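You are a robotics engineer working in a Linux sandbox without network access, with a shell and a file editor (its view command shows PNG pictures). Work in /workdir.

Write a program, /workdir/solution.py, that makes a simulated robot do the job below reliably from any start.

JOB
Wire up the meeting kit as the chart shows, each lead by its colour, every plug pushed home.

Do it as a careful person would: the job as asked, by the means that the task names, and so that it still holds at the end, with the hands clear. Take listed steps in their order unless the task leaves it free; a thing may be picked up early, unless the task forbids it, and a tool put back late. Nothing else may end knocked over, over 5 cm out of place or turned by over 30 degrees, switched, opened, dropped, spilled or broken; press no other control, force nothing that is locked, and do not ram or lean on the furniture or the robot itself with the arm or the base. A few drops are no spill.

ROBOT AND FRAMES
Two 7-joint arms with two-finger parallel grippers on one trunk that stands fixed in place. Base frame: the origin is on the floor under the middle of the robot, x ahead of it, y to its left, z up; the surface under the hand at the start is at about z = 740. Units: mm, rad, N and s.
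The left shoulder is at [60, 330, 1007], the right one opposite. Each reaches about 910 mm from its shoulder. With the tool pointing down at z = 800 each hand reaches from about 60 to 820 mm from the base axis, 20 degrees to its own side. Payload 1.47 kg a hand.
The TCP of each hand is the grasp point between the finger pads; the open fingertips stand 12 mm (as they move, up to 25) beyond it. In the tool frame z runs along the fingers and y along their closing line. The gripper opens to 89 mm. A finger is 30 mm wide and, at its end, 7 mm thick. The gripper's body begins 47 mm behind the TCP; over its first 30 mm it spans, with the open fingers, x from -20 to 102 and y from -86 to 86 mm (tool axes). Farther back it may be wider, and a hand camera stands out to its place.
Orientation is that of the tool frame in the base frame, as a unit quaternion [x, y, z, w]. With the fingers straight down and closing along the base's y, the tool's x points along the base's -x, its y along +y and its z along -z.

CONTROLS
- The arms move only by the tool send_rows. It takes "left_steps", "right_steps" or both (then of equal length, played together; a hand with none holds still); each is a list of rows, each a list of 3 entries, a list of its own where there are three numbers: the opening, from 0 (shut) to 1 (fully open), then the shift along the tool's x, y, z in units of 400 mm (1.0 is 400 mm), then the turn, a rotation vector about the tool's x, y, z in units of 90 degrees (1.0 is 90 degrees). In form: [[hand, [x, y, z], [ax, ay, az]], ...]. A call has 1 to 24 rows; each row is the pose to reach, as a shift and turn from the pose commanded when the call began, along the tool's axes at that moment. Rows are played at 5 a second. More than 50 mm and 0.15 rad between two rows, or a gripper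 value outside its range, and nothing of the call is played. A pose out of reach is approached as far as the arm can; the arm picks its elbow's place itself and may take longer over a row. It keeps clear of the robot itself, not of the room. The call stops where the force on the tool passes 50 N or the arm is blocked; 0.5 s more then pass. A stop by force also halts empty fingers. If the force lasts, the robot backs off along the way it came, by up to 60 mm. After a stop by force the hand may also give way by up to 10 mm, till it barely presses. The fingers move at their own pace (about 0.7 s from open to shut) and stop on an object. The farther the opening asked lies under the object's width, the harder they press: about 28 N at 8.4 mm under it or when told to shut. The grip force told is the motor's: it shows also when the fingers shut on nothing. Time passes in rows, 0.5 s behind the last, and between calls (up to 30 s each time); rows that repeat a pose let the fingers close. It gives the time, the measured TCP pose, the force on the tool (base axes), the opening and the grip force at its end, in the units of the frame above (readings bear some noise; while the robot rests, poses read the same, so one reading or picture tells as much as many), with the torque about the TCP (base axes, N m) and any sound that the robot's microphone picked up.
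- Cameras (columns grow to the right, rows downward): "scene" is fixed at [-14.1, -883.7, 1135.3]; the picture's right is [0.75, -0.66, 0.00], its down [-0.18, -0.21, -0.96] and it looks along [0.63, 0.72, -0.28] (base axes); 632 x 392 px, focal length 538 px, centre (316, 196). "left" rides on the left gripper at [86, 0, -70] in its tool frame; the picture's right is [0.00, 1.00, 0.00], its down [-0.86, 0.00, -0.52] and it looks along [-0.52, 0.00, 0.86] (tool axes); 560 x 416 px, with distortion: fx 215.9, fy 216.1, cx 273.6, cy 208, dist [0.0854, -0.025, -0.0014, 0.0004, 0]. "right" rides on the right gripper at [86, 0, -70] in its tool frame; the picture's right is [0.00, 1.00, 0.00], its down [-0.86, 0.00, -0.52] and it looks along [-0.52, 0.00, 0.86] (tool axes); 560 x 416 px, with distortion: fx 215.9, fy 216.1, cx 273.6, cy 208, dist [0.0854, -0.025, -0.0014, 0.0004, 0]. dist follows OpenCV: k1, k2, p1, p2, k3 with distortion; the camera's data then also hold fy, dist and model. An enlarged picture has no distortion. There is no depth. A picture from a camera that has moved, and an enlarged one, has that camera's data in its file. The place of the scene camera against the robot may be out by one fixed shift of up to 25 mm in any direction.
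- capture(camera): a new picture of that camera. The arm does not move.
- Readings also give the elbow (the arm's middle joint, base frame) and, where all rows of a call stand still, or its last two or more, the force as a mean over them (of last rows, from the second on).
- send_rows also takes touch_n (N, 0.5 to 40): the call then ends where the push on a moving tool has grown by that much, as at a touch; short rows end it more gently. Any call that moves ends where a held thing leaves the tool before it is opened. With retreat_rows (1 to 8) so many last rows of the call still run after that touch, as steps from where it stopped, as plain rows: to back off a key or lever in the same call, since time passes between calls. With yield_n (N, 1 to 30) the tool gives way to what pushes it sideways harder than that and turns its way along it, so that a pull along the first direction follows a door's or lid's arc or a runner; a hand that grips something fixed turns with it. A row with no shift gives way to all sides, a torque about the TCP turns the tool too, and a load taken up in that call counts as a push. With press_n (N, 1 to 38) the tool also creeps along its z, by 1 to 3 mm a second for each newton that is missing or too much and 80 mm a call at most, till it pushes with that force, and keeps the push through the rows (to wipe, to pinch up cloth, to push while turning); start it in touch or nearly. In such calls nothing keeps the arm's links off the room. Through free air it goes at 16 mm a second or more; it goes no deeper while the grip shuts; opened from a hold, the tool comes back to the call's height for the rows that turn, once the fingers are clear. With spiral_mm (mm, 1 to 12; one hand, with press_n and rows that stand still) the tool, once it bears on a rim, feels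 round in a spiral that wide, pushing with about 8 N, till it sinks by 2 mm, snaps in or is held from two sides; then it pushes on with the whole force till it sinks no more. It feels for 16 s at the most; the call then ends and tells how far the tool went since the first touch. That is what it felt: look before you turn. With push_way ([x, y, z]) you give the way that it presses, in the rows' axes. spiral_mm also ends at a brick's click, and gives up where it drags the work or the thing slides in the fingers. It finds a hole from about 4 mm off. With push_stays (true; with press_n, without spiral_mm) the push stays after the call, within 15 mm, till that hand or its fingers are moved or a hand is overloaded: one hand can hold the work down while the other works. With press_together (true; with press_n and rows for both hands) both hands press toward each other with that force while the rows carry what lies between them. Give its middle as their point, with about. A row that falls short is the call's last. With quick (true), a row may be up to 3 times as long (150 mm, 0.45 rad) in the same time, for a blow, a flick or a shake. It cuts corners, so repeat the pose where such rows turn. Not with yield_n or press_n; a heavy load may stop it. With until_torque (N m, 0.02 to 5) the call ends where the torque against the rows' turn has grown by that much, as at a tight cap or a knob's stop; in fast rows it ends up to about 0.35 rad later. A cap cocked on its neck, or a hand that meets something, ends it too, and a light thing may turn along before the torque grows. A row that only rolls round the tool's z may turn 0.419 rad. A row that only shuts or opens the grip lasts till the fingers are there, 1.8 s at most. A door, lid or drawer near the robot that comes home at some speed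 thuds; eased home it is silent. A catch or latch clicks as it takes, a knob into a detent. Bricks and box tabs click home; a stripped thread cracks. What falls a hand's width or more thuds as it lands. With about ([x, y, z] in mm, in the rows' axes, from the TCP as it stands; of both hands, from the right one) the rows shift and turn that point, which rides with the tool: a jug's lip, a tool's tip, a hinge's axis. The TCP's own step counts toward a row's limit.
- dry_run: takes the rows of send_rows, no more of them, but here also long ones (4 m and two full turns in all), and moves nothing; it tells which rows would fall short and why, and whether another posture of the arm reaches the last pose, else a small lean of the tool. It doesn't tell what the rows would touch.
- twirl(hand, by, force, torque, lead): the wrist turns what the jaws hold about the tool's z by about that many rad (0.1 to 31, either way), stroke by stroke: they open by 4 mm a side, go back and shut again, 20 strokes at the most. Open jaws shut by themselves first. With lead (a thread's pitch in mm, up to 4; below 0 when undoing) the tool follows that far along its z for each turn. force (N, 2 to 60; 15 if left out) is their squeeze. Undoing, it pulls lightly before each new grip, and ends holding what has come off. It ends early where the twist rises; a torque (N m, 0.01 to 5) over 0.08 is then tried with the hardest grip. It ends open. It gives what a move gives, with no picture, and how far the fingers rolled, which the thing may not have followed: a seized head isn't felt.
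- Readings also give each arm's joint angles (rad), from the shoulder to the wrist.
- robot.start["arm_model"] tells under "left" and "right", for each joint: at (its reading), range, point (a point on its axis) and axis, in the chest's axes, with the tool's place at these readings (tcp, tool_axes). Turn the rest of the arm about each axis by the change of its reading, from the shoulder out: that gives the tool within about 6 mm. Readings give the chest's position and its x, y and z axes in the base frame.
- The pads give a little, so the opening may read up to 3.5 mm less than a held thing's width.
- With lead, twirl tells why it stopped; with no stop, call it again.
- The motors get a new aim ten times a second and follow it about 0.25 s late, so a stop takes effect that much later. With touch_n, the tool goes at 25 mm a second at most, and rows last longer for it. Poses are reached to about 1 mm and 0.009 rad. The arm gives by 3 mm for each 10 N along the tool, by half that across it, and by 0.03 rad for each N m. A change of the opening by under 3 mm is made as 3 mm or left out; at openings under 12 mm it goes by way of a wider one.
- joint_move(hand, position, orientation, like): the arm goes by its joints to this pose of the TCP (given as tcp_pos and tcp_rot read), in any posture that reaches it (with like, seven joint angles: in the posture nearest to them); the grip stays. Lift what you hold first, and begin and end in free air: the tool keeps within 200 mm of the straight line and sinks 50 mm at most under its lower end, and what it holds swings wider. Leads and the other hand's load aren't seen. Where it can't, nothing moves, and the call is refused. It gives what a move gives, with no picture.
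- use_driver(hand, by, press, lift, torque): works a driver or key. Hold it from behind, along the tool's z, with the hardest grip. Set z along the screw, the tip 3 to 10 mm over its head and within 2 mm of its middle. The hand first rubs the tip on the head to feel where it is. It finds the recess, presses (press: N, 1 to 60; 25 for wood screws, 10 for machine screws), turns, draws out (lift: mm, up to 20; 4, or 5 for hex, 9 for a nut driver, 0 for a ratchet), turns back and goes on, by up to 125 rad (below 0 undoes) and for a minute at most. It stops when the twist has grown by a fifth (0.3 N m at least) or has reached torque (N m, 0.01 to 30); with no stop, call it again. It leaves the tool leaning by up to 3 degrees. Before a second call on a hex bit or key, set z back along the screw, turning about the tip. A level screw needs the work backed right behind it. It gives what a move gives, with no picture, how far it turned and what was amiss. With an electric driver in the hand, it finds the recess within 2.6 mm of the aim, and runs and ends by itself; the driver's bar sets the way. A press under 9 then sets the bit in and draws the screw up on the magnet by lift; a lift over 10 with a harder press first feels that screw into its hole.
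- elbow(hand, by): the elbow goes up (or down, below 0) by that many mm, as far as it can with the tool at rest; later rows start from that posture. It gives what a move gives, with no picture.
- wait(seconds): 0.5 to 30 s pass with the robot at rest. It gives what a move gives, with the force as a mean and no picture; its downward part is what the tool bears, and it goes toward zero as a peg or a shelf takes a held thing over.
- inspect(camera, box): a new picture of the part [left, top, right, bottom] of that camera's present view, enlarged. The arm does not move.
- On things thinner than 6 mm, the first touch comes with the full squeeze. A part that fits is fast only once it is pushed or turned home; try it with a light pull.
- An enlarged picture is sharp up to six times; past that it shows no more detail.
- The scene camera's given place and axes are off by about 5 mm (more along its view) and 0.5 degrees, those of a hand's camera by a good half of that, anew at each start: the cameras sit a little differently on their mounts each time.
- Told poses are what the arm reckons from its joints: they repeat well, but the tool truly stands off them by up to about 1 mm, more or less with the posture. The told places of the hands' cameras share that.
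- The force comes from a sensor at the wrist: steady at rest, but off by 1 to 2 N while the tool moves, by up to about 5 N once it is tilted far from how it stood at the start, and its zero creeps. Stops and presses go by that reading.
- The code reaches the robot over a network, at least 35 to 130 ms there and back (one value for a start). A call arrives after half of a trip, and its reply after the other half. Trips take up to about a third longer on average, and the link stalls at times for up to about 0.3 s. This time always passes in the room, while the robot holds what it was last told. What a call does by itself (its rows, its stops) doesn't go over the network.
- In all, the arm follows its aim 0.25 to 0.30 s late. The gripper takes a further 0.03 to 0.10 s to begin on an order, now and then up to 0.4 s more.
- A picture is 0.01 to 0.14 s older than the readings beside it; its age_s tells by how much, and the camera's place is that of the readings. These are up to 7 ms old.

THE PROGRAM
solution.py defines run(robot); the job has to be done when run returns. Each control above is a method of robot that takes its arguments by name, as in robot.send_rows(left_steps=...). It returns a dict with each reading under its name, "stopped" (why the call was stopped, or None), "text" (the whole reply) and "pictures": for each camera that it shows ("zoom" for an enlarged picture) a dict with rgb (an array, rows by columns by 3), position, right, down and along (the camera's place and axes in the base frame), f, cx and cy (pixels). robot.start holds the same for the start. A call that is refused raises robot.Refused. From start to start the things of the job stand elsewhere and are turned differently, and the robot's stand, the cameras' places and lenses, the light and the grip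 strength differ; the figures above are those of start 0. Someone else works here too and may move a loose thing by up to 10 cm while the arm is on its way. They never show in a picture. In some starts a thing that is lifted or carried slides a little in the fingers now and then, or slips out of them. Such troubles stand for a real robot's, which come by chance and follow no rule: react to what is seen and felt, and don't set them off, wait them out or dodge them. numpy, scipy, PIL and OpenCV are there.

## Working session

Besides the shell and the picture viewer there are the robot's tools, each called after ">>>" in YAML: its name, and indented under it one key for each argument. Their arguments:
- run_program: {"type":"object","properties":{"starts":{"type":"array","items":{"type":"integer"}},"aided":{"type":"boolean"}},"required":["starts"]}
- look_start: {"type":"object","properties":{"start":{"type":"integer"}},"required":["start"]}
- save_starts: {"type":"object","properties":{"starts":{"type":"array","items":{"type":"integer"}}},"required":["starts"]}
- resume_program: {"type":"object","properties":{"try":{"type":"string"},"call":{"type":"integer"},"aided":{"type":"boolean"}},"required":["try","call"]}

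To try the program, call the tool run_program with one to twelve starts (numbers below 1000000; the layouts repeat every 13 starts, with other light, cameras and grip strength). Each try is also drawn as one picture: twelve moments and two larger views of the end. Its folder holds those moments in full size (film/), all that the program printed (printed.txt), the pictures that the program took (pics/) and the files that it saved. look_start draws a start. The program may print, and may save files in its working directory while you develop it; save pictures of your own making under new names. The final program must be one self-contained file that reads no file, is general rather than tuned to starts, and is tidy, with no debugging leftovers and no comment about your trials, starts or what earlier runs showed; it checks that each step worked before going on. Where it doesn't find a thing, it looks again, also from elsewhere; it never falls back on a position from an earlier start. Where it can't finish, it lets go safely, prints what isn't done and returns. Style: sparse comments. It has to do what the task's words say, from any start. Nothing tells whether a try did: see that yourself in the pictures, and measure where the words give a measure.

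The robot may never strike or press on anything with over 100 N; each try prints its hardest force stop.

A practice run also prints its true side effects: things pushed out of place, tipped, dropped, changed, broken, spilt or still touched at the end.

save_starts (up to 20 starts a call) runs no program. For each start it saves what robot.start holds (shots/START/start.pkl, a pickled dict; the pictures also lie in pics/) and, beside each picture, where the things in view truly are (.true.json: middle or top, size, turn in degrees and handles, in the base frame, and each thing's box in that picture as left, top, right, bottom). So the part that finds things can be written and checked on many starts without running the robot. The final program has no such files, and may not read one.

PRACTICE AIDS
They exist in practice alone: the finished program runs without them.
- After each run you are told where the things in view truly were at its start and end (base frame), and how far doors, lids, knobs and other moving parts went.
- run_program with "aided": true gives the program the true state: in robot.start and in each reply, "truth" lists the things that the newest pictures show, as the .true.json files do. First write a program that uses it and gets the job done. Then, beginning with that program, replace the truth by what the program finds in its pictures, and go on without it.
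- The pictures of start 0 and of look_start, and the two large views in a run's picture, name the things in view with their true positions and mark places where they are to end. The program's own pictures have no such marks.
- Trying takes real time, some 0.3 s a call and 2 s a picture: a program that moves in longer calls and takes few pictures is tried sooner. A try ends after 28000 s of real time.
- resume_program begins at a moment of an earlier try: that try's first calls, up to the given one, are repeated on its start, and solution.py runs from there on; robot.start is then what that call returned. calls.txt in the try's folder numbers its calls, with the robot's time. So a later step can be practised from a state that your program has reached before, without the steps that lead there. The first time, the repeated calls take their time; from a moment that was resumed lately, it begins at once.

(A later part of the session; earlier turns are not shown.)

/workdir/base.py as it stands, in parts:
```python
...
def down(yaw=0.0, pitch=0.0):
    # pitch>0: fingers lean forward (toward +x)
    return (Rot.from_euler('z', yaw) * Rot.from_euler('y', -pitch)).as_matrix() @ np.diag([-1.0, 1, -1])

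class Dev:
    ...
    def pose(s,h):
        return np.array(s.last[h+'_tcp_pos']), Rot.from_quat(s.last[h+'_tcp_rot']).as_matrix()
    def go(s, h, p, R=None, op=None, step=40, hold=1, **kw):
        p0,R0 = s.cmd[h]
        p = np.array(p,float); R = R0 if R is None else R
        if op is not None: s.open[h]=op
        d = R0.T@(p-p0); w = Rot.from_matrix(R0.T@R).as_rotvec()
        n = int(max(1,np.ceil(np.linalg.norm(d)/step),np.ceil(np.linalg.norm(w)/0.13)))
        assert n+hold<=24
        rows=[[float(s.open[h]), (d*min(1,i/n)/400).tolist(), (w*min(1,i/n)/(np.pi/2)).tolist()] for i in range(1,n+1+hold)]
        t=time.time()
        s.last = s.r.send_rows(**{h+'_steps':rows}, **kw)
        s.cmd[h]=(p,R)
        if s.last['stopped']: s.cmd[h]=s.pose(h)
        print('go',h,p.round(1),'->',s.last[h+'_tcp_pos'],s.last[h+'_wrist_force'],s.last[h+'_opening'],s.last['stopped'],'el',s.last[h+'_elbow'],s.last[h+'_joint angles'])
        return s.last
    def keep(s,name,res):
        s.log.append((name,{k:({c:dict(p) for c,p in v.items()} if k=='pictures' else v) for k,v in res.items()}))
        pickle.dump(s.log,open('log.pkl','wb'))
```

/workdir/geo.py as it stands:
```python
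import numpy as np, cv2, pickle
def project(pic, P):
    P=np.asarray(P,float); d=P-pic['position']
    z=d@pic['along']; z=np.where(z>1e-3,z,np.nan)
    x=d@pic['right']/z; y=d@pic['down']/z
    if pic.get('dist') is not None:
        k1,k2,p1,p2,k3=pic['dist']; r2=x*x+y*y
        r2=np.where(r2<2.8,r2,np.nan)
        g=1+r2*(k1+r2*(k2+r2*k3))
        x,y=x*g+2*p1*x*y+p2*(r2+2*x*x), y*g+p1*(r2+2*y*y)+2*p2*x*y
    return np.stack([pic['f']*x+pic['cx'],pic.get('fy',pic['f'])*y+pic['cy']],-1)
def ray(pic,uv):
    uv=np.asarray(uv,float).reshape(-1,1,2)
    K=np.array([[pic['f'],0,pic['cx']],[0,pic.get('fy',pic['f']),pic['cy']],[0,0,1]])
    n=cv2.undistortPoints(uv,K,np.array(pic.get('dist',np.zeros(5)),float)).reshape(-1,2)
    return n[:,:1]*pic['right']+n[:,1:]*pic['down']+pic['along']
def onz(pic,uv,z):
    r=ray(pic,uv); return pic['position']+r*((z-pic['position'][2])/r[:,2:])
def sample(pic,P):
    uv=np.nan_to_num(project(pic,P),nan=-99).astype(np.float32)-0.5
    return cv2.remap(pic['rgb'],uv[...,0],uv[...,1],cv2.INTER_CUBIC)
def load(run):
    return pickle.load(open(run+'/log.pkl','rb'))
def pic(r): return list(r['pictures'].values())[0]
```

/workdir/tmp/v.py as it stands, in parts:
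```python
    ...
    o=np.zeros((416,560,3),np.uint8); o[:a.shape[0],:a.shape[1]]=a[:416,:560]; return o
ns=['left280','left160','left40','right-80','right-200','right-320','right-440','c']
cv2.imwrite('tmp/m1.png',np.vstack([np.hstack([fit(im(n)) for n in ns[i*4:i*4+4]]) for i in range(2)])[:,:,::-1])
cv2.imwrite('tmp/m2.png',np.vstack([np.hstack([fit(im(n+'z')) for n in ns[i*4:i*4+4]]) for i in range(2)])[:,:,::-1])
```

```bash
cd /workdir; head -c 1500 runs/003_start0/printed.txt; echo; echo ...; grep -E "^go|TOUCH|elbow|joint" runs/003_start0/printed.txt | head -52 | sed 's/the force on the tool.*got//' | cut -c1-230; grep TOUCH runs/003_start0/printed.txt
```

```text
{'stopped': None, 'text': 'left hand would fall short: row 2 (row 2: the arm is stretched; short by 32.0 mm and 0.0 rad; no clear posture reaches the last pose from here; it does with the tool turned by [0.0, -0.524, 0.0] rad about the base axes)', 'left hand would fall short': 'row 2 (row 2: the arm is stretched; short by 32.0 mm and 0.0 rad; no clear posture reaches the last pose from here; it does with the tool turned by [0.0, -0.524, 0.0] rad about the base axes)', 'pictures': {}}
go left [500. 163. 900.] -> [500.3, 163.5, 899.8] [0.1, 0.0, 0.2] 88.8 None el [128.9, 297.1, 1294.9] [0.648, 0.086, -0.29, 2.147, 0.031, 0.913, -2.805]
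go left [580. 280. 800.] -> [579.9, 280.3, 800.3] [0.1, 0.1, 0.3] 88.8 None el [222.9, 312.0, 1256.1] [0.12, 0.405, -0.026, 2.025, 0.016, 0.712, -3.058]
go left [580. 160. 800.] -> [579.6, 160.3, 800.4] [0.0, 0.0, 0.1] 88.8 None el [232.0, 279.0, 1244.0] [0.279, 0.471, 0.04, 1.918, -0.026, 0.752, -2.81]
go left [580.  40. 800.] -> [580.0, 39.6, 799.8] [-0.1, 0.1, 0.1] 88.8 None el [247.9, 233.1, 1216.1] [0.464, 0.614, 0.052, 1.684, -0.038, 0.843, -2.609]
go left [580. -60. 800.] -> [580.0, -60.5, 800.0] [0.0, -0.2, 0.1] 88.8 None el [262.9, 190.0, 1173.9] [0.585, 0.799, 0.084, 1.365, -0.07, 0.977, -2.461]
go left [480.   0. 800.] -> [479.7, 0.2, 800.2] [0.1, -0.1, 0.0] 88.8 None el [199.9, 231.1, 1250.1] [0.59, 0.436, 0.08, 1.976, -0.049, 0.73, -2.443]
go left [400. 100. 800.] -> [399.8, 101.0, 800.2] [0.1, -0.2, 0.3] 88.8 None el [130.1, 286.1,
...
go left [500. 163. 900.] -> [500.3, 163.5, 899.8] [0.1, 0.0, 0.2] 88.8 None el [128.9, 297.1, 1294.9] [0.648, 0.086, -0.29, 2.147, 0.031, 0.913, -2.805]
go left [580. 280. 800.] -> [579.9, 280.3, 800.3] [0.1, 0.1, 0.3] 88.8 None el [222.9, 312.0, 1256.1] [0.12, 0.405, -0.026, 2.025, 0.016, 0.712, -3.058]
go left [580. 160. 800.] -> [579.6, 160.3, 800.4] [0.0, 0.0, 0.1] 88.8 None el [232.0, 279.0, 1244.0] [0.279, 0.471, 0.04, 1.918, -0.026, 0.752, -2.81]
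go left [580.  40. 800.] -> [580.0, 39.6, 799.8] [-0.1, 0.1, 0.1] 88.8 None el [247.9, 233.1, 1216.1] [0.464, 0.614, 0.052, 1.684, -0.038, 0.843, -2.609]
go left [580. -60. 800.] -> [580.0, -60.5, 800.0] [0.0, -0.2, 0.1] 88.8 None el [262.9, 190.0, 1173.9] [0.585, 0.799, 0.084, 1.365, -0.07, 0.977, -2.461]
go left [480.   0. 800.] -> [479.7, 0.2, 800.2] [0.1, -0.1, 0.0] 88.8 None el [199.9, 231.1, 1250.1] [0.59, 0.436, 0.08, 1.976, -0.049, 0.73, -2.443]
go left [400. 100. 800.] -> [399.8, 101.0, 800.2] [0.1, -0.2, 0.3] 88.8 None el [130.1, 286.1, 1292.9] [0.503, 0.105, 0.089, 2.464, -0.016, 0.571, -2.538]
go left [400. 250. 800.] -> [399.5, 249.9, 800.2] [0.0, 0.0, 0.0] 88.8 None el [91.9, 324.1, 1303.1] [0.305, -0.07, -0.075, 2.679, -0.009, 0.531, -2.904]
go left [330. 300. 800.] -> [329.7, 300.0, 799.7] [0.2, 0.0, 0.0] 88.8 None el [15.1, 347.7, 1301.1] [0.227, -0.337, -0.138, 2.939, -0.089, 0.538, -2.969]
go left [500. 300. 800.] -> [499.8, 300.5, 800.1] [0.1, -0.1, 0.1] 88.8 None el [166.9, 327.1, 1284.9] [-0.005, 0.188, 0.072, 2.349, -0.024, 0.604, -3.058]
go left [500. 200. 900.] -> [499.6, 200.4, 900.5] [0.0, 0.0, -0.2] 88.8 None el [123.0, 313.9, 1298.0] [0.113, 0.044, 0.175, 2.194, -0.01, 0.904, -2.847]
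go left [ 433.  163. 1034.] -> [432.5, 163.1, 1034.3] [0.1, 0.2, -0.1] 88.8 None el [36.0, 322.0, 1303.9] [0.175, -0.246, 0.22, 2.1, 0.054, 1.283, -2.77]
left_joint angles: [0.175, -0.246, 0.22, 2.098, 0.054, 1.283, -2.77]
left_elbow: [37.0, 322.1, 1304.2]
right_joint angles: [1.33, -0.688, -0.792, 2.238, -0.473, 1.442, -2.41]
right_elbow: [59.1, -492.2, 1257.0]
go right [ 500. -163.  900.] -> [499.9, -163.2, 900.2] [-0.2, 0.5, 0.3] 88.8 None el [156.9, -366.0, 1286.0] [2.281, -0.264, -1.862, 2.136, -0.307, 0.951, -2.552]
go right [ 580. -280.  800.] -> [579.4, -280.0, 799.8] [0.1, 0.2, -0.1] 88.8 None el [233.8, -428.9, 1227.1] [2.419, -0.614, -2.25, 1.99, -0.639, 0.845, -2.616]
go right [ 580. -160.  800.] -> [579.5, -159.5, 799.5] [-0.1, -0.1, 0.0] 88.8 None el [268.1, -386.1, 1212.1] [2.691, -0.688, -2.269, 1.88, -0.668, 0.897, -2.391]
go right [580. -40. 800.] -> [579.5, -39.9, 799.3] [-0.2, 0.1, 0.0] 88.8 None el [309.0, -340.1, 1170.1] [2.93, -0.88, -2.206, 1.637, -0.796, 1.049, -2.169]
go right [580.  60. 800.] -> [578.4, 60.5, 799.0] [-0.1, 0.1, -0.2] 88.8 None el [355.1, -301.8, 1033.2] [3.06, -1.48, -1.58, 1.281, -1.478, 1.588, -1.944]
go right [480.   0. 800.] -> [479.7, -0.2, 799.6] [0.2, 0.1, 0.2] 88.8 None el [346.9, -404.0, 1034.9] [2.712, -1.48, -1.532, 1.862, -1.473, 1.583, -1.707]
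go right [ 400. -100.  800.] -> [399.8, -100.0, 800.0] [0.0, 0.4, -0.1] 88.8 None el [294.1, -512.0, 1033.9] [2.304, -1.494, -1.482, 2.335, -1.454, 1.583, -1.641]
go right [ 400. -250.  800.] -> [399.9, -250.2, 799.9] [0.0, 0.4, -0.1] 88.8 None el [169.1, -607.0, 1021.0] [1.772, -1.545, -1.447, 2.545, -1.452, 1.62, -1.963]
go right [ 330. -300.  800.] -> [330.3, -300.3, 800.1] [-0.1, 0.5, -0.1] 88.8 None el [62.0, -628.1, 1007.9] [1.401, -1.597, -1.403, 2.801, -1.422, 1.651, -2.075]
go right [ 500. -300.  800.] -> [500.1, -300.3, 799.9] [0.1, 0.3, -0.3] 88.8 None el [195.0, -595.0, 1022.1] [1.866, -1.538, -1.477, 2.224, -1.487, 1.628, -2.19]
go right [ 500. -200.  900.] -> [499.5, -199.5, 900.2] [0.1, 0.2, 0.0] 88.8 None el [260.0, -541.1, 1071.8] [2.154, -1.396, -1.29, 2.077, -1.279, 1.728, -2.005]
go right [ 433. -163. 1034.] -> [432.8, -162.7, 1034.2] [0.0, -0.4, 0.1] 88.8 None el [256.1, -514.1, 1134.1] [2.224, -1.218, -1.012, 1.993, -0.993, 1.89, -1.869]
left_joint angles: [0.175, -0.244, 0.22, 2.098, 0.054, 1.283, -2.77]
left_elbow: [37.1, 322.1, 1303.9]
right_joint angles: [1.904, -0.764, -1.089, 2.047, -0.661, 1.529, -2.145]
right_elbow: [165.1, -489.9, 1235.0]
go right [ 500. -163.  900.] -> [500.0, -163.6, 899.2] [0.0, 0.3, 0.1] 88.8 None el [216.9, -472.1, 1216.2] [2.157, -0.78, -1.562, 2.084, -0.846, 1.223, -2.173]
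go right [ 580. -280.  800.] -> [579.5, -280.3, 799.2] [0.4, 0.0, 0.2] 88.8 None el [242.9, -506.2, 1162.1] [2.175, -0.96, -1.876, 1.944, -1.052, 1.119, -2.384]
go right [ 400. -250.  800.] -> [399.7, -250.4, 799.5] [-0.2, 0.1, -0.3] 88.8 None el [138.2, -531.0, 1212.1] [1.696, -0.805, -1.525, 2.587, -1.072, 0.963, -2.142]
go right [ 500. -560.  785.] -> [499.3, -560.1, 785.1] [0.0, 0.2, -0.3] 88.8 None el [97.1, -585.0, 1156.2] [1.518, -0.99, -1.84, 2.047, -1.126, 1.107, -2.904]
go right [ 500. -560.  740.] -> [499.5, -560.7, 752.0] [-0.2, -0.1, 0.7] 88.8 stopped in row 11 (right hand):  el [105.9, -592.0, 1141.0] [1.557, -1.035, -1.913, 2.042, -1.192, 1.061, -2.88]
TOUCH 1 88.8 [499.5, -560.7, 752.0] [-0.2, -0.1, 0.7]
go right [ 500. -560.  785.] -> [500.2, -559.4, 785.1] [0.1, 0.3, 0.0] 88.8 None el [97.8, -585.1, 1155.0] [1.522, -0.993, -1.84, 2.046, -1.129, 1.108, -2.901]
go right [ 500. -560.  785.] -> [500.3, -559.4, 785.0] [0.1, 0.4, 0.0] 44.4 None el [97.8, -585.1, 1155.0] [1.522, -0.993, -1.84, 2.046, -1.129, 1.108, -2.901]
go right [ 500. -560.  740.] -> [500.9, -559.1, 763.3] [-0.2, 0.1, 0.4] 44.4 stopped in row 8 (right hand):  el [103.8, -589.9, 1145.9] [1.548, -1.023, -1.887, 2.044, -1.171, 1.079, -2.885]
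TOUCH 0.5 44.4 [500.9, -559.1, 763.3] [-0.2, 0.1, 0.4]
go right [ 500. -560.  785.] -> [499.4, -560.4, 785.3] [0.0, 0.3, -0.3] 44.4 None el [95.8, -586.0, 1153.9] [1.511, -0.998, -1.834, 2.049, -1.127, 1.107, -2.908]
go right [ 500. -560.  785.] -> [499.4, -560.3, 785.3] [0.1, 0.4, -0.4] 29.3 None el [95.8, -586.0, 1153.9] [1.511, -0.998, -1.834, 2.049, -1.127, 1.107, -2.908]
go right [ 500. -560.  740.] -> [499.1, -560.5, 764.8] [0.2, 0.1, 0.2] 29.3 stopped in row 7 (right hand):  el [100.9, -590.2, 1146.0] [1.534, -1.025, -1.88, 2.047, -1.168, 1.079, -2.892]
TOUCH 0.33 29.3 [499.1, -560.5, 764.8] [0.2, 0.1, 0.2]
go right [ 500. -560.  785.] -> [500.5, -559.8, 784.9] [0.2, 0.3, -0.1] 29.3 None el [98.1, -586.0, 1154.2] [1.522, -0.997, -1.838, 2.044, -1.131, 1.114, -2.902]
go right [ 500. -560.  785.] -> [500.5, -559.9, 784.9] [0.2, 0.2, 0.0] 22.4 None el [98.1, -586.0, 1154.2] [1.522, -0.997, -1.838, 2.044, -1.131, 1.114, -2.902]
go right [ 500. -560.  740.] -> [500.8, -560.0, 765.0] [0.0, -0.2, 0.6] 22.4 stopped in row 7 (right hand):  el [103.1, -590.0, 1146.1] [1.545, -1.025, -1.881, 2.04, -1.169, 1.086, -2.889]
TOUCH 0.25 22.4 [500.8, -560.0, 765.0] [0.0, -0.2, 0.6]
go right [ 500. -560.  785.] -> [499.7, -559.7, 785.1] [0.2, -0.3, 0.0] 22.4 None el [97.0, -586.0, 1154.0] [1.518, -0.998, -1.836, 2.046, -1.133, 1.114, -2.902]
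go right [ 500. -560.  785.] -> [499.7, -559.7, 785.0] [0.2, -0.2, 0.1] 15.3 None el [98.0, -586.0, 1155.1] [1.518, -0.997, -1.836, 2.046, -1.133, 1.114, -2.894]
TOUCH 1 88.8 [499.5, -560.7, 752.0] [-0.2, -0.1, 0.7]
TOUCH 0.5 44.4 [500.9, -559.1, 763.3] [-0.2, 0.1, 0.4]
TOUCH 0.33 29.3 [499.1, -560.5, 764.8] [0.2, 0.1, 0.2]
TOUCH 0.25 22.4 [500.8, -560.0, 765.0] [0.0, -0.2, 0.6]
TOUCH 0.17 15.3 [500.0, -559.9, 765.2] [0.0, 0.0, 0.6]
TOUCH 0 0.0 [499.6, -560.2, 764.1] [0.3, -0.3, 0.6]
```

```bash
cd /workdir; cat > tmp/a.py <<'E'
import sys; sys.path.insert(0,'.')
from geo import *
from scipy.optimize import least_squares
from scipy.spatial.transform import Rotation as Rot
from scipy.ndimage import gaussian_filter1d as gf
L=dict(load('runs/002_start0'))
ns=['left280','left160','left40','right-80','right-200','right-320','right-440']
ns=ns+[n+'z' for n in ns]+['c']
Y=np.array([303,215,138,98,58,-5,-47,-89,-131,-173,-260,-363,-470.]); Z=769.; X=np.full(13,647.)
kind='DLLLLLDAVUVUA'
hole={'D':(6.5,6.5),'L':(13,9),'A':(4.4,4.4),'V':(15,5.6),'U':(13,5.5)}
s=8
def patch(p,i):
    ys=np.arange(-20*s,20*s+1)/s; zs=np.arange(-16*s,16*s+1)/s
    y,z=np.meshgrid(ys,zs); P=np.stack([np.full_like(y,X[i]),Y[i]-y,Z-z],-1)
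    uv=project(p,P); h,w=p['rgb'].shape[:2]
    if not(np.all(np.isfinite(uv[::8,::8])) and uv[40:-40,40:-40].min()>0 and uv[40:-40,40:-40,0].max()<w and uv[40:-40,40:-40,1].max()<h): return None
    return sample(p,P)
def templ(k):
    ys=np.arange(-15*s,15*s+1)/s; zs=np.arange(-11*s,11*s+1)/s
    y,z=np.meshgrid(ys,zs); a,b=hole[k]
    pl=(abs(y)<13)&(abs(z)<9); h=(np.hypot(y,z)<a/2) if k in 'DA' else (abs(y)<a/2)&(abs(z)<b/2)
    return pl,h
for it in range(3):
    obs=[];tiles=[]
    for n in ns:
        p=pic(L[n])
        for i in range(13):
            im=patch(p,i)
            if im is None: continue
            g=im.astype(np.float32).mean(2)
            pl,h=templ(kind[i])
            T=(pl*(-0.2 if i in(1,11) else 1.)-h*1.).astype(np.float32); T=cv2.GaussianBlur(T,(0,0),2)
            c=cv2.matchTemplate(g,T,cv2.TM_CCOEFF_NORMED); v,u=np.unravel_index(c.argmax(),c.shape)
            if c.max()<0.86: continue
            dy=(u-c.shape[1]//2)/s; dz=(v-c.shape[0]//2)/s
            obs.append((n,i,project(p,[X[i],Y[i]-dy,Z-dz]),c.max()))
            if n.endswith('z'): tiles.append((i,im))
    def res(v):
        r=[]
        for n,i,uv,c in obs:
            p=dict(pic(L[n])); k=0 if n[0] in'lc' else 1
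            A=np.array([p['right'],p['down'],p['along']]).T
            p['position']=p['position']+A@v[17+6*k:20+6*k]; A=A@Rot.from_rotvec(v[20+6*k:23+6*k]/1000).as_matrix()
            p['right'],p['down'],p['along']=A.T
            r+=list((project(p,[v[13]+v[14]*v[i]/1000,v[i],v[15]])-uv)/p['f']*170/0.2)
        return np.r_[r,v[17:20]/2,v[20:23]/4,v[23:26]/2,v[26:29]/4]
    o=least_squares(res,np.r_[Y,647,0,Z,0,np.zeros(12)],loss='soft_l1'); v=o.x
    Y=v[:13];X=v[13]+v[14]*Y/1000;Z=v[15]
    print(len(obs),np.std(o.fun),v[13:].round(2)); print((Y[0]-Y).round(2),np.diff(Y).round(2),Y[0])
tiles.sort(key=lambda t:t[0]); t=[x[1] for x in tiles][:15]; t+=[t[0]*0]*(15-len(t))
cv2.imwrite('tmp/m1.png',np.vstack([np.hstack(t[i*5:i*5+5]) for i in range(3)])[:,:,::-1])
E
python3 tmp/a.py
```

```text
45 1.608888734075575 [ 6.4721e+02  8.8000e-01  7.6798e+02  1.3088e+02  5.6000e-01 -2.9100e+00
 -1.5800e+00 -5.2200e+00  6.1800e+00  5.8200e+00 -8.2000e-01 -3.5900e+00
 -7.5000e-01  1.7600e+00 -3.4600e+00 -3.0500e+00]
[  0.    89.34 168.07 208.81 248.6  310.13 352.27 394.09 436.08 477.8
 561.57 665.74 773.62] [ -89.34  -78.73  -40.74  -39.79  -61.53  -42.14  -41.82  -41.99  -41.72
  -83.77 -104.17 -107.88] 304.12072100191733
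48 1.5584427831532133 [ 6.4926e+02  9.4000e-01  7.6915e+02  4.8500e+00  3.6000e-01 -8.9000e-01
 -1.0700e+00 -4.9800e+00  8.6900e+00  5.5100e+00 -7.9000e-01 -1.5800e+00
  1.8000e-01  1.4300e+00 -4.0200e+00 -2.7300e+00]
[  0.    89.07 168.21 209.19 249.14 310.41 352.65 394.49 436.55 478.21
 562.64 665.59 773.96] [ -89.07  -79.14  -40.98  -39.96  -61.26  -42.24  -41.83  -42.06  -41.67
  -84.42 -102.95 -108.36] 304.44272480143354
43 1.4811204385059649 [ 6.4904e+02  2.4500e+00  7.6833e+02  4.6300e+00  6.0000e-01 -1.8600e+00
 -8.1000e-01 -5.7200e+00  5.5100e+00  6.7100e+00 -8.5000e-01 -2.5400e+00
  6.0000e-02  1.7900e+00 -5.3100e+00 -1.9100e+00]
[  0.    89.24 152.59 208.74 248.78 310.56 352.62 394.59 436.67 478.26
 562.95 665.71 774.03] [ -89.24  -63.36  -56.15  -40.04  -61.78  -42.06  -41.98  -42.08  -41.59
  -84.69 -102.76 -108.32] 304.14352564322667
```

View /workdir/tmp/m1.png

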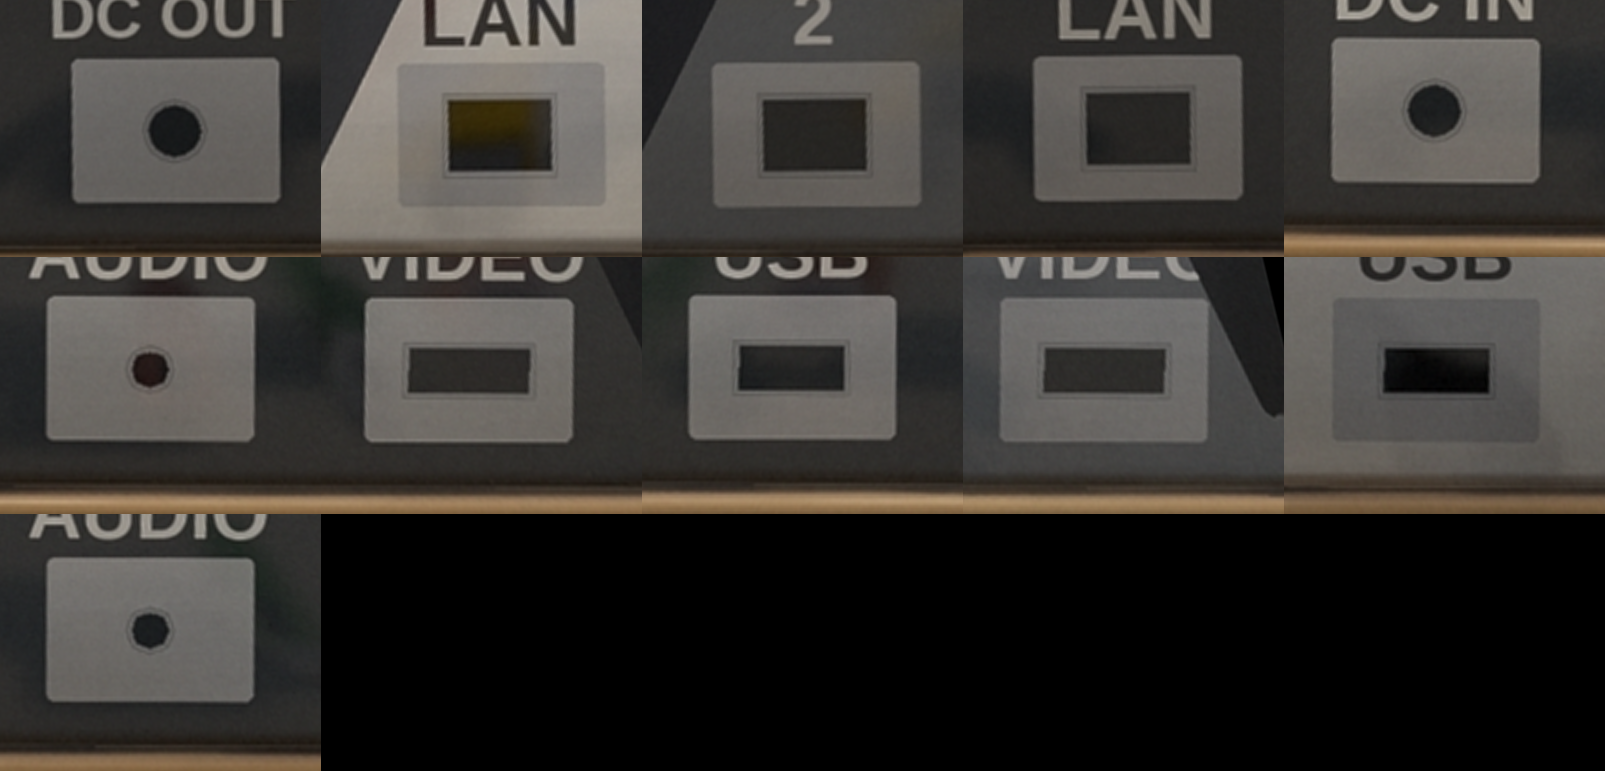

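```bash
cd /workdir; cat >> base.py <<'E'
    def zoom(s,h,P,name,k=6):
        p,R=s.pose(h); c=p+R@[86,0,-70]; d=R.T@(np.array(P,float)-c)
        z=d@[-0.52,0,0.854]; x=d[1]/z; y=d@[-0.854,0,-0.52]/z; r2=x*x+y*y; g=1+0.0854*r2-0.025*r2*r2
        u,v=273.6+216*x*g,208+216*y*g; w,hh=280/k,208/k
        r=s.r.inspect(camera=h,box=[int(u-w),int(v-hh),int(u-w)+int(2*w)+1,int(v-hh)+int(2*hh)+1]); s.keep(name,r); return r
E
cat base.py > solution.py; cat >> solution.py <<'E'

def run(robot):
    d=Dev(robot)
    r=robot.joint_move(hand='right',position=[480,-200,900],orientation=[0,1,0,0],like=[0.35,0.1,0,2.1,0,0.9,-2.8]); print(r['text'])
    d.last=r; d.cmd['right']=(np.array([480,-200,900.]),down())
    for h,n,P in (('left','yellow',[562,98,747]),('left','blue',[470,-30,747]),('left','red',[577,-97,746]),('right','orange',[542,-169,746]),('right','green',[574,-132,746]),('right','black',[612,-232,746])):
        if n=='orange': d.go('left',[450,200,950],down())
        if n=='red': h='right'; d.go('left',[450,200,950],down())
        P=np.array(P,float)
        d.go(h,[P[0]+70,P[1],850],down()); d.zoom(h,P,n+'top',3.5)
        d.go(h,[P[0]-10,P[1],810],down()); d.zoom(h,P,n+'back',5)
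        sg=1 if h=='left' else -1
        Rr=down(sg*1.2); d.go(h,P+[0,0,60]-Rr@[-50,0,0],Rr); d.zoom(h,P,n+'side',3.5)
        d.go(h,[P[0],P[1],850],down())
E
```

```text
(no output)
```

>>> run_program:
  starts: [0]

```text
start 0: the program ran to its end; ended at 59 s after 45 calls; force stops 0; side effects: none; picture: runs/004_start0/film.png
truly, at the start (base frame, mm): red lead middle [456.0, 88.0, 742.0]; red plug middle [579.0, 273.0, 746.0], turned -90.0 degrees; red plug middle [577.0, -97.0, 746.0], turned -90.0 degrees; blue lead middle [383.0, 104.0, 741.0]; blue plug middle [490.0, 229.0, 748.0], turned -90.0 degrees; blue plug middle [470.0, -30.0, 747.0], turned -93.0 degrees; yellow lead middle [515.0, 183.0, 742.0]; yellow plug middle [598.0, 233.0, 747.0], turned -105.0 degrees; yellow plug middle [562.0, 98.0, 747.0], turned -105.0 degrees; green lead middle [446.0, -314.0, 742.0]; green plug middle [574.0, -132.0, 746.0], turned -91.0 degrees; green plug middle [566.0, -502.0, 746.0], turned -91.0 degrees; orange lead middle [467.0, -309.0, 742.0]; orange plug middle [542.0, -169.0, 746.0], turned -81.0 degrees; orange plug middle [581.0, -421.0, 746.0], turned -81.0 degrees; black lead middle [547.0, -308.0, 742.0]
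truly, at the end (base frame, mm): red lead middle [456.0, 88.0, 742.0]; red plug middle [579.0, 273.0, 746.0], turned -90.0 degrees; red plug middle [577.0, -97.0, 746.0], turned -90.0 degrees; blue lead middle [383.0, 104.0, 741.0]; blue plug middle [490.0, 229.0, 748.0], turned -90.0 degrees; blue plug middle [470.0, -30.0, 747.0], turned -93.0 degrees; yellow lead middle [515.0, 183.0, 742.0]; yellow plug middle [598.0, 233.0, 747.0], turned -105.0 degrees; yellow plug middle [562.0, 98.0, 747.0], turned -105.0 degrees; green lead middle [446.0, -314.0, 742.0]; green plug middle [574.0, -132.0, 746.0], turned -91.0 degrees; green plug middle [566.0, -502.0, 746.0], turned -91.0 degrees; orange lead middle [467.0, -309.0, 742.0]; orange plug middle [542.0, -169.0, 746.0], turned -81.0 degrees; orange plug middle [581.0, -421.0, 746.0], turned -81.0 degrees; black lead middle [547.0, -308.0, 742.0]
0, 0.3] 88.8 None el [228.0, -258.9, 1241.9] [0.386, 0.485, 0.051, 1.864, -0.035, 0.794, -2.688]
go right [558.9 -50.4 806. ] -> [558.8, -50.3, 805.6] [0.2, 0.3, 0.0] 88.8 None el [221.0, -219.1, 1232.0] [0.644, 0.539, -0.152, 1.798, 0.112, 0.813, -1.504]
go right [577. -97. 850.] -> [577.2, -97.2, 850.2] [0.0, 0.2, -0.2] 88.8 None el [219.9, -262.1, 1249.1] [0.394, 0.447, 0.033, 1.796, -0.017, 0.897, -2.71]
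go left [450. 200. 950.] -> [449.6, 200.4, 950.0] [0.1, 0.2, 0.0] 88.8 None el [66.0, 348.1, 1304.0] [0.686, -0.188, -0.346, 2.283, -0.077, 1.037, -2.754]
go right [ 612. -169.  850.] -> [612.2, -169.8, 849.6] [0.0, 0.1, 0.1] 88.8 None el [233.0, -281.0, 1243.8] [0.271, 0.471, 0.012, 1.759, -0.007, 0.909, -2.857]
go right [ 532. -169.  810.] -> [531.4, -169.5, 810.0] [0.4, 0.3, 0.1] 88.8 None el [193.9, -283.7, 1269.1] [0.333, 0.318, -0.005, 2.124, 0.002, 0.695, -2.817]
go right [ 523.9 -122.4  806. ] -> [523.7, -122.5, 805.6] [0.3, 0.2, -0.3] 88.8 None el [193.0, -256.0, 1262.9] [0.553, 0.358, -0.138, 2.082, 0.073, 0.703, -1.569]
go right [ 542. -169.  850.] -> [542.2, -168.9, 849.9] [-0.3, 0.3, 0.0] 88.8 None el [182.0, -288.0, 1275.1] [0.342, 0.274, -0.017, 2.053, 0.002, 0.815, -2.817]
go right [ 644. -132.  850.] -> [644.0, -132.2, 849.5] [-0.1, 0.2, -0.2] 88.8 None el [260.1, -262.0, 1216.9] [0.326, 0.609, 0.002, 1.536, -0.005, 0.997, -2.808]
go right [ 564. -132.  810.] -> [563.6, -132.4, 810.1] [0.3, 0.4, -0.1] 88.8 None el [219.0, -264.9, 1250.1] [0.396, 0.436, -0.021, 1.939, 0.007, 0.763, -2.768]
go right [555.9 -85.4 806. ] -> [555.4, -85.6, 805.8] [-0.1, 0.3, 0.1] 88.8 None el [212.1, -227.1, 1241.0] [0.656, 0.489, -0.218, 1.885, 0.145, 0.784, -1.583]
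go right [ 574. -132.  850.] -> [574.0, -132.1, 850.3] [-0.2, 0.4, -0.1] 88.8 None el [211.1, -271.0, 1256.9] [0.374, 0.398, -0.007, 1.869, 0.005, 0.874, -2.777]
go right [ 682. -232.  850.] -> [681.9, -232.2, 850.2] [-0.2, -0.1, 0.1] 88.8 None el [276.0, -289.0, 1207.0] [0.202, 0.654, -0.065, 1.459, 0.049, 1.028, -3.012]
go right [ 602. -232.  810.] -> [602.1, -232.0, 810.3] [-0.1, 0.3, 0.1] 88.8 None el [234.0, -292.9, 1244.8] [0.22, 0.464, -0.047, 1.895, 0.033, 0.78, -2.985]
go right [ 593.9 -185.4  806. ] -> [593.7, -185.3, 806.4] [0.2, 0.0, -0.2] 88.8 None el [227.8, -255.1, 1241.2] [0.49, 0.492, -0.248, 1.883, 0.166, 0.785, -1.787]
go right [ 612. -232.  850.] -> [612.2, -232.1, 849.9] [0.0, 0.2, 0.3] 88.8 None el [226.0, -293.9, 1252.0] [0.234, 0.429, -0.066, 1.822, 0.037, 0.89, -2.991]
```

```bash
cd /workdir; head -14 runs/004_start0/printed.txt | cut -c1-200; cat > tmp/a.py <<'E'
import sys; sys.path.insert(0,'.')
from geo import *
L=dict(load('runs/004_start0'))
def fit(a):
    o=np.zeros((416,560,3),np.uint8); o[:a.shape[0],:a.shape[1]]=a[:416,:560]; return o[::-1,::-1]
ns=['yellow','blue','red','orange','green','black']
m=np.vstack([np.hstack([fit(pic(L[n+v])['rgb']) for v in('top','back','side')]) for n in ns])[:,:,::-1]
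cv2.imwrite('tmp/m1.png',m[:1248]);cv2.imwrite('tmp/m2.png',m[1248:])
E
python3 tmp/a.py
```

```text
time: 1.9
left_tcp_pos: [433.1, 163.3, 1034.3]
left_tcp_rot: [0.001, 1.0, -0.001, 0.002]
left_wrist_force: [-0.1, 0.1, 0.0]
left_wrist_torque: [-0.01, 0.0, 0.0]
left_opening: 88.8
left_grip_force: 0.0
left_joint angles: [0.691, -0.25, -0.243, 2.1, -0.061, 1.279, -2.669]
left_elbow: [50.0, 353.9, 1304.0]
right_tcp_pos: [480.0, -199.8, 899.2]
right_tcp_rot: [-0.001, 1.0, -0.001, -0.001]
right_wrist_force: [0.0, 0.1, -0.1]
right_wrist_torque: [-0.03, 0.0, -0.01]
right_opening: 88.8
```

View /workdir/tmp/m1.png

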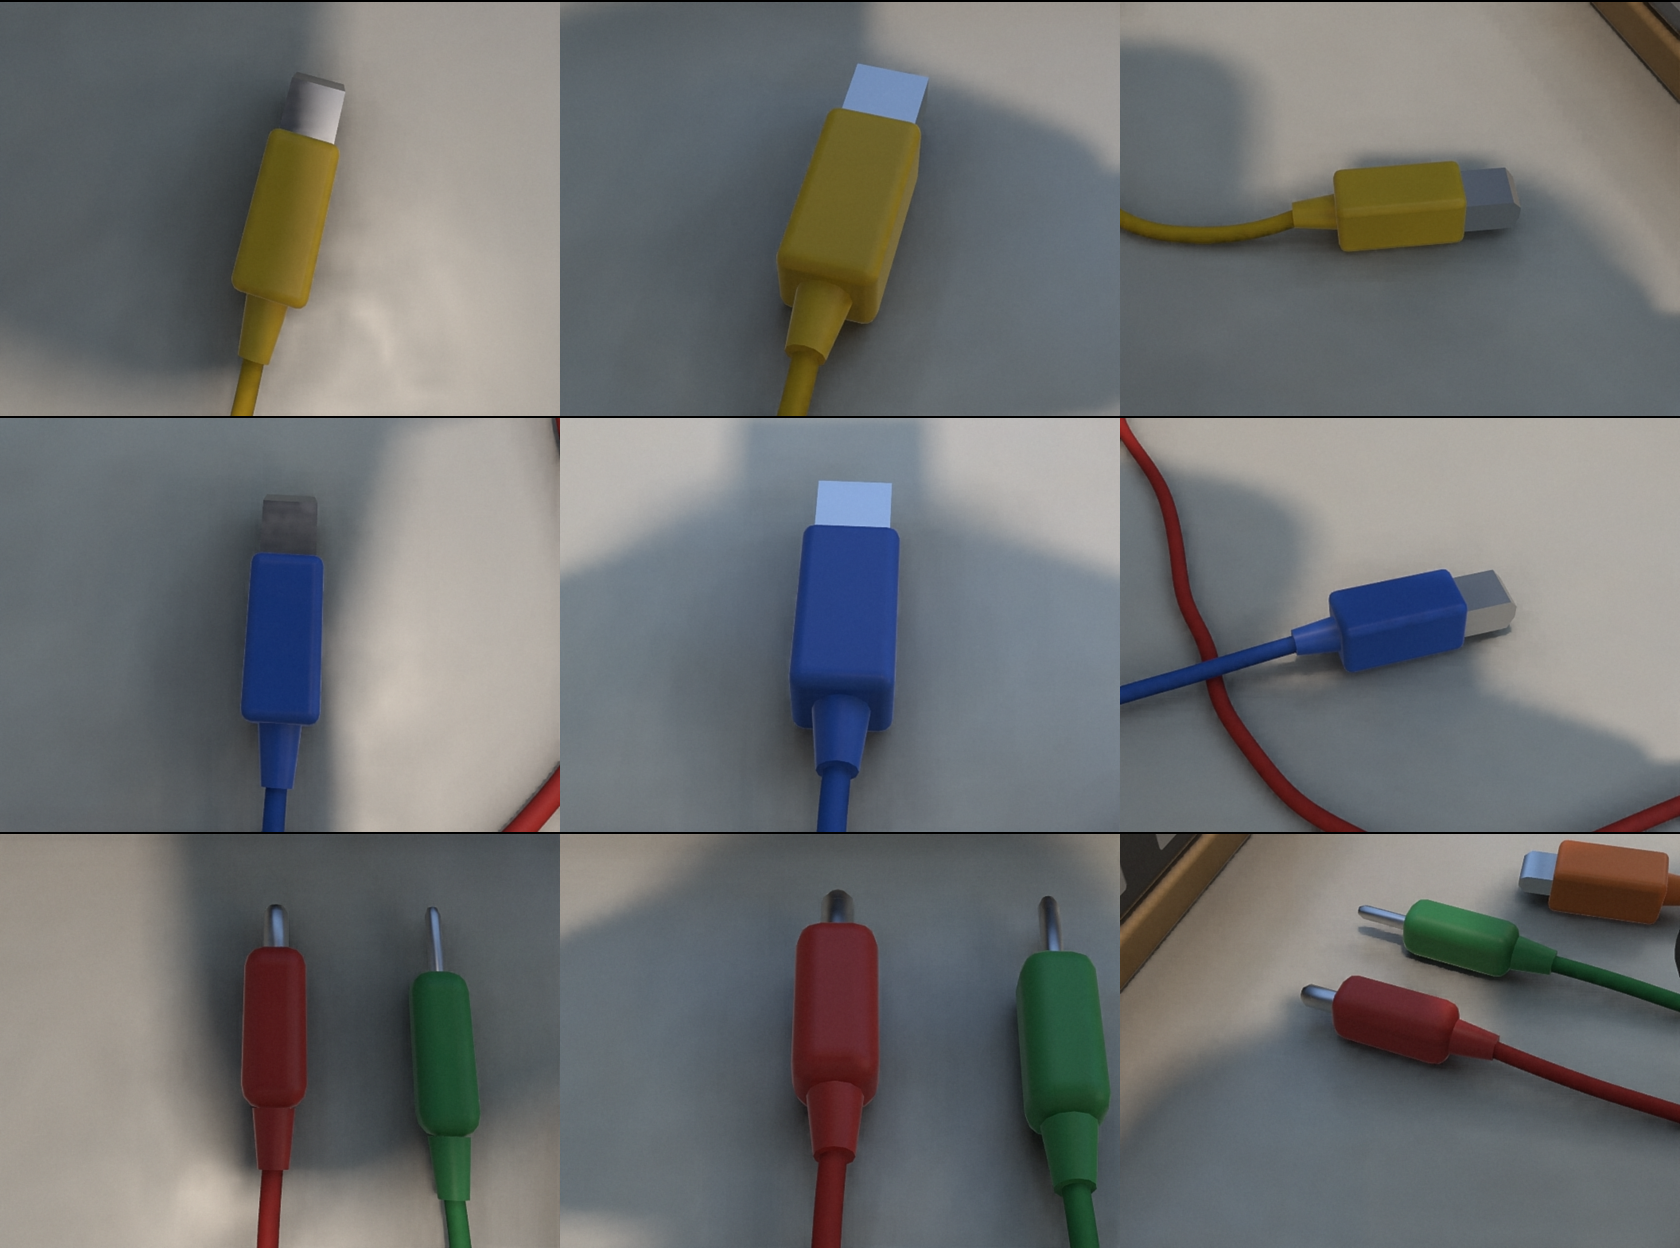

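View /workdir/tmp/m2.png

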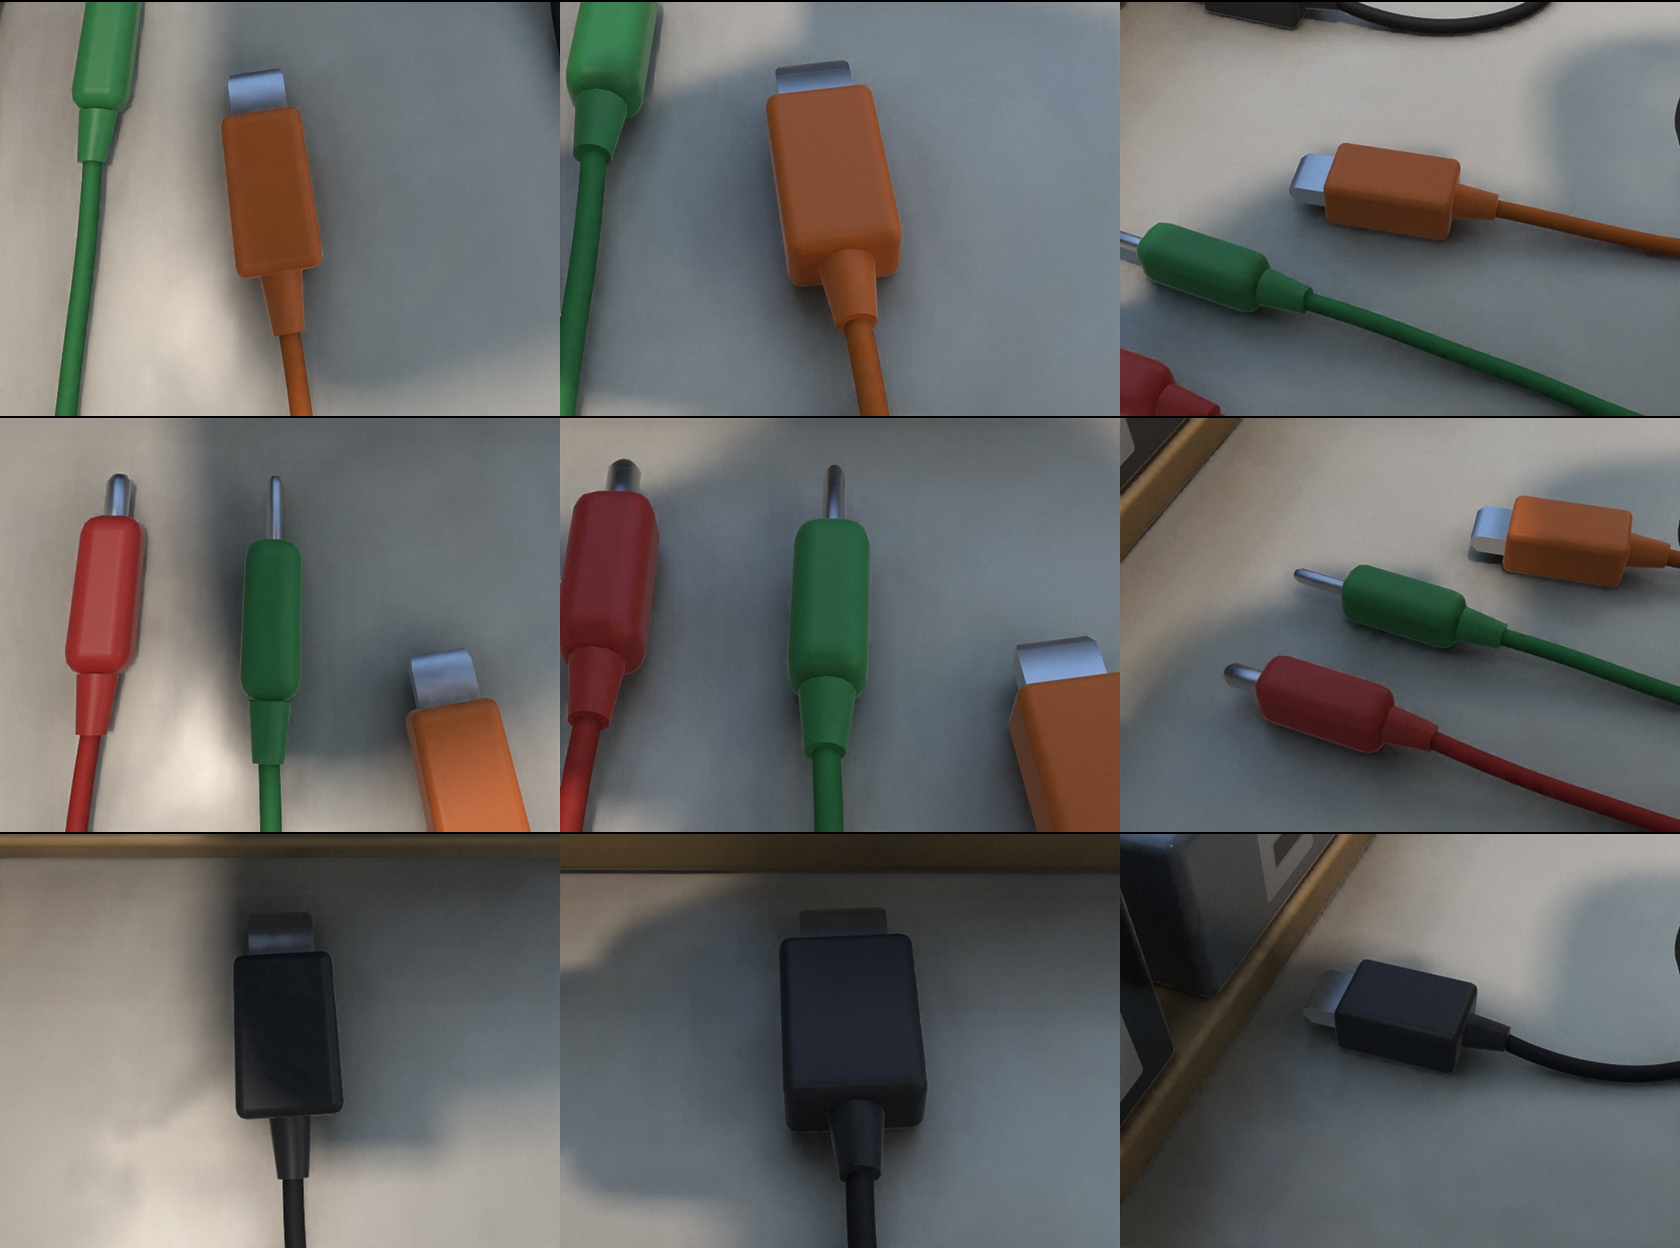

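```bash
cd /workdir; sed -i "s/,'el',s.last\[h+'_elbow'\],s.last\[h+'_joint angles'\])/,s.last[h+'_grip_force'],s.last[h+'_wrist_torque'],[l for l in s.last['text'].split('\\\\n') if not l.startswith(('left_','right_','time','chest','left joints','right joints'))])/; s/s.last\[h+'_opening'\],s.last\['stopped'\]/s.last[h+'_opening']/" base.py
cat base.py > solution.py; cat >> solution.py <<'E'

def run(robot):
    d=Dev(robot)
    r=robot.joint_move(hand='right',position=[480,-200,900],orientation=[0,1,0,0],like=[0.35,0.1,0,2.1,0,0.9,-2.8])
    d.last=r; d.cmd['right']=(np.array([480,-200,900.]),down())
    for h,n,nose,w,hh,sock,near in (('right','orange',9,17,12,478,(542,-169)),('right','green',14,12,12,394,(574,-132)),('left','yellow',13,15,14,168.5,(562,98))):
        if h=='left': d.go('right',[450,-250,950],down())
        r=robot.capture(camera='scene')
        t=min((t for t in r['truth'] if t['name']==n+' plug'),key=lambda t:np.hypot(t['centre'][0]-near[0],t['centre'][1]-near[1])); print(t)
        yaw=np.radians(t['yaw']+90); a=np.array([np.cos(yaw),np.sin(yaw),0])
        g=np.array(t['centre'])+a*((40+nose)/2-nose-18); g[2]=766.7
        d.go(h,g+[0,0,40],down(yaw),op=(w+14)/89,hold=3); d.go(h,g,step=15)
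        d.zoom(h,g+[0,0,-20],n+'pre',4)
        d.go(h,g,op=0,hold=5); d.zoom(h,g+[0,0,-20],n+'grip',4)
        d.go(h,g+[0,0,45],step=15); d.zoom(h,g+[0,0,25],n+'lift',4)
        S=np.array([649,304.2-sock,768.5]); T=S+[-nose-18,0,766.7-740-hh/2]
        d.go(h,T+[-15,0,15],down(),step=25); d.go(h,T+[-6,0,0],step=10,hold=3); d.zoom(h,S-[15,0,0],n+'front',4)
        d.keep(n+'full',robot.capture(camera=h))
        for x in np.arange(-3,nose+8,1.5):
            r=d.go(h,T+[x,0,0],hold=2)
            if r[h+'_wrist_force'][0]<-30: break
        d.zoom(h,S-[15,0,0],n+'in',4)
        p=d.pose(h)[0]
        d.go(h,p-[1,0,0],hold=2);d.go(h,p-[2,0,0],hold=2)
        d.go(h,p-[1,0,0],op=(w+10)/89,hold=4); d.go(h,p+[-1,0,40],step=15); d.zoom(h,S-[15,0,0],n+'after',4)
        d.go(h,p+[-60,0,80])
E
```

```text
(no output)
```

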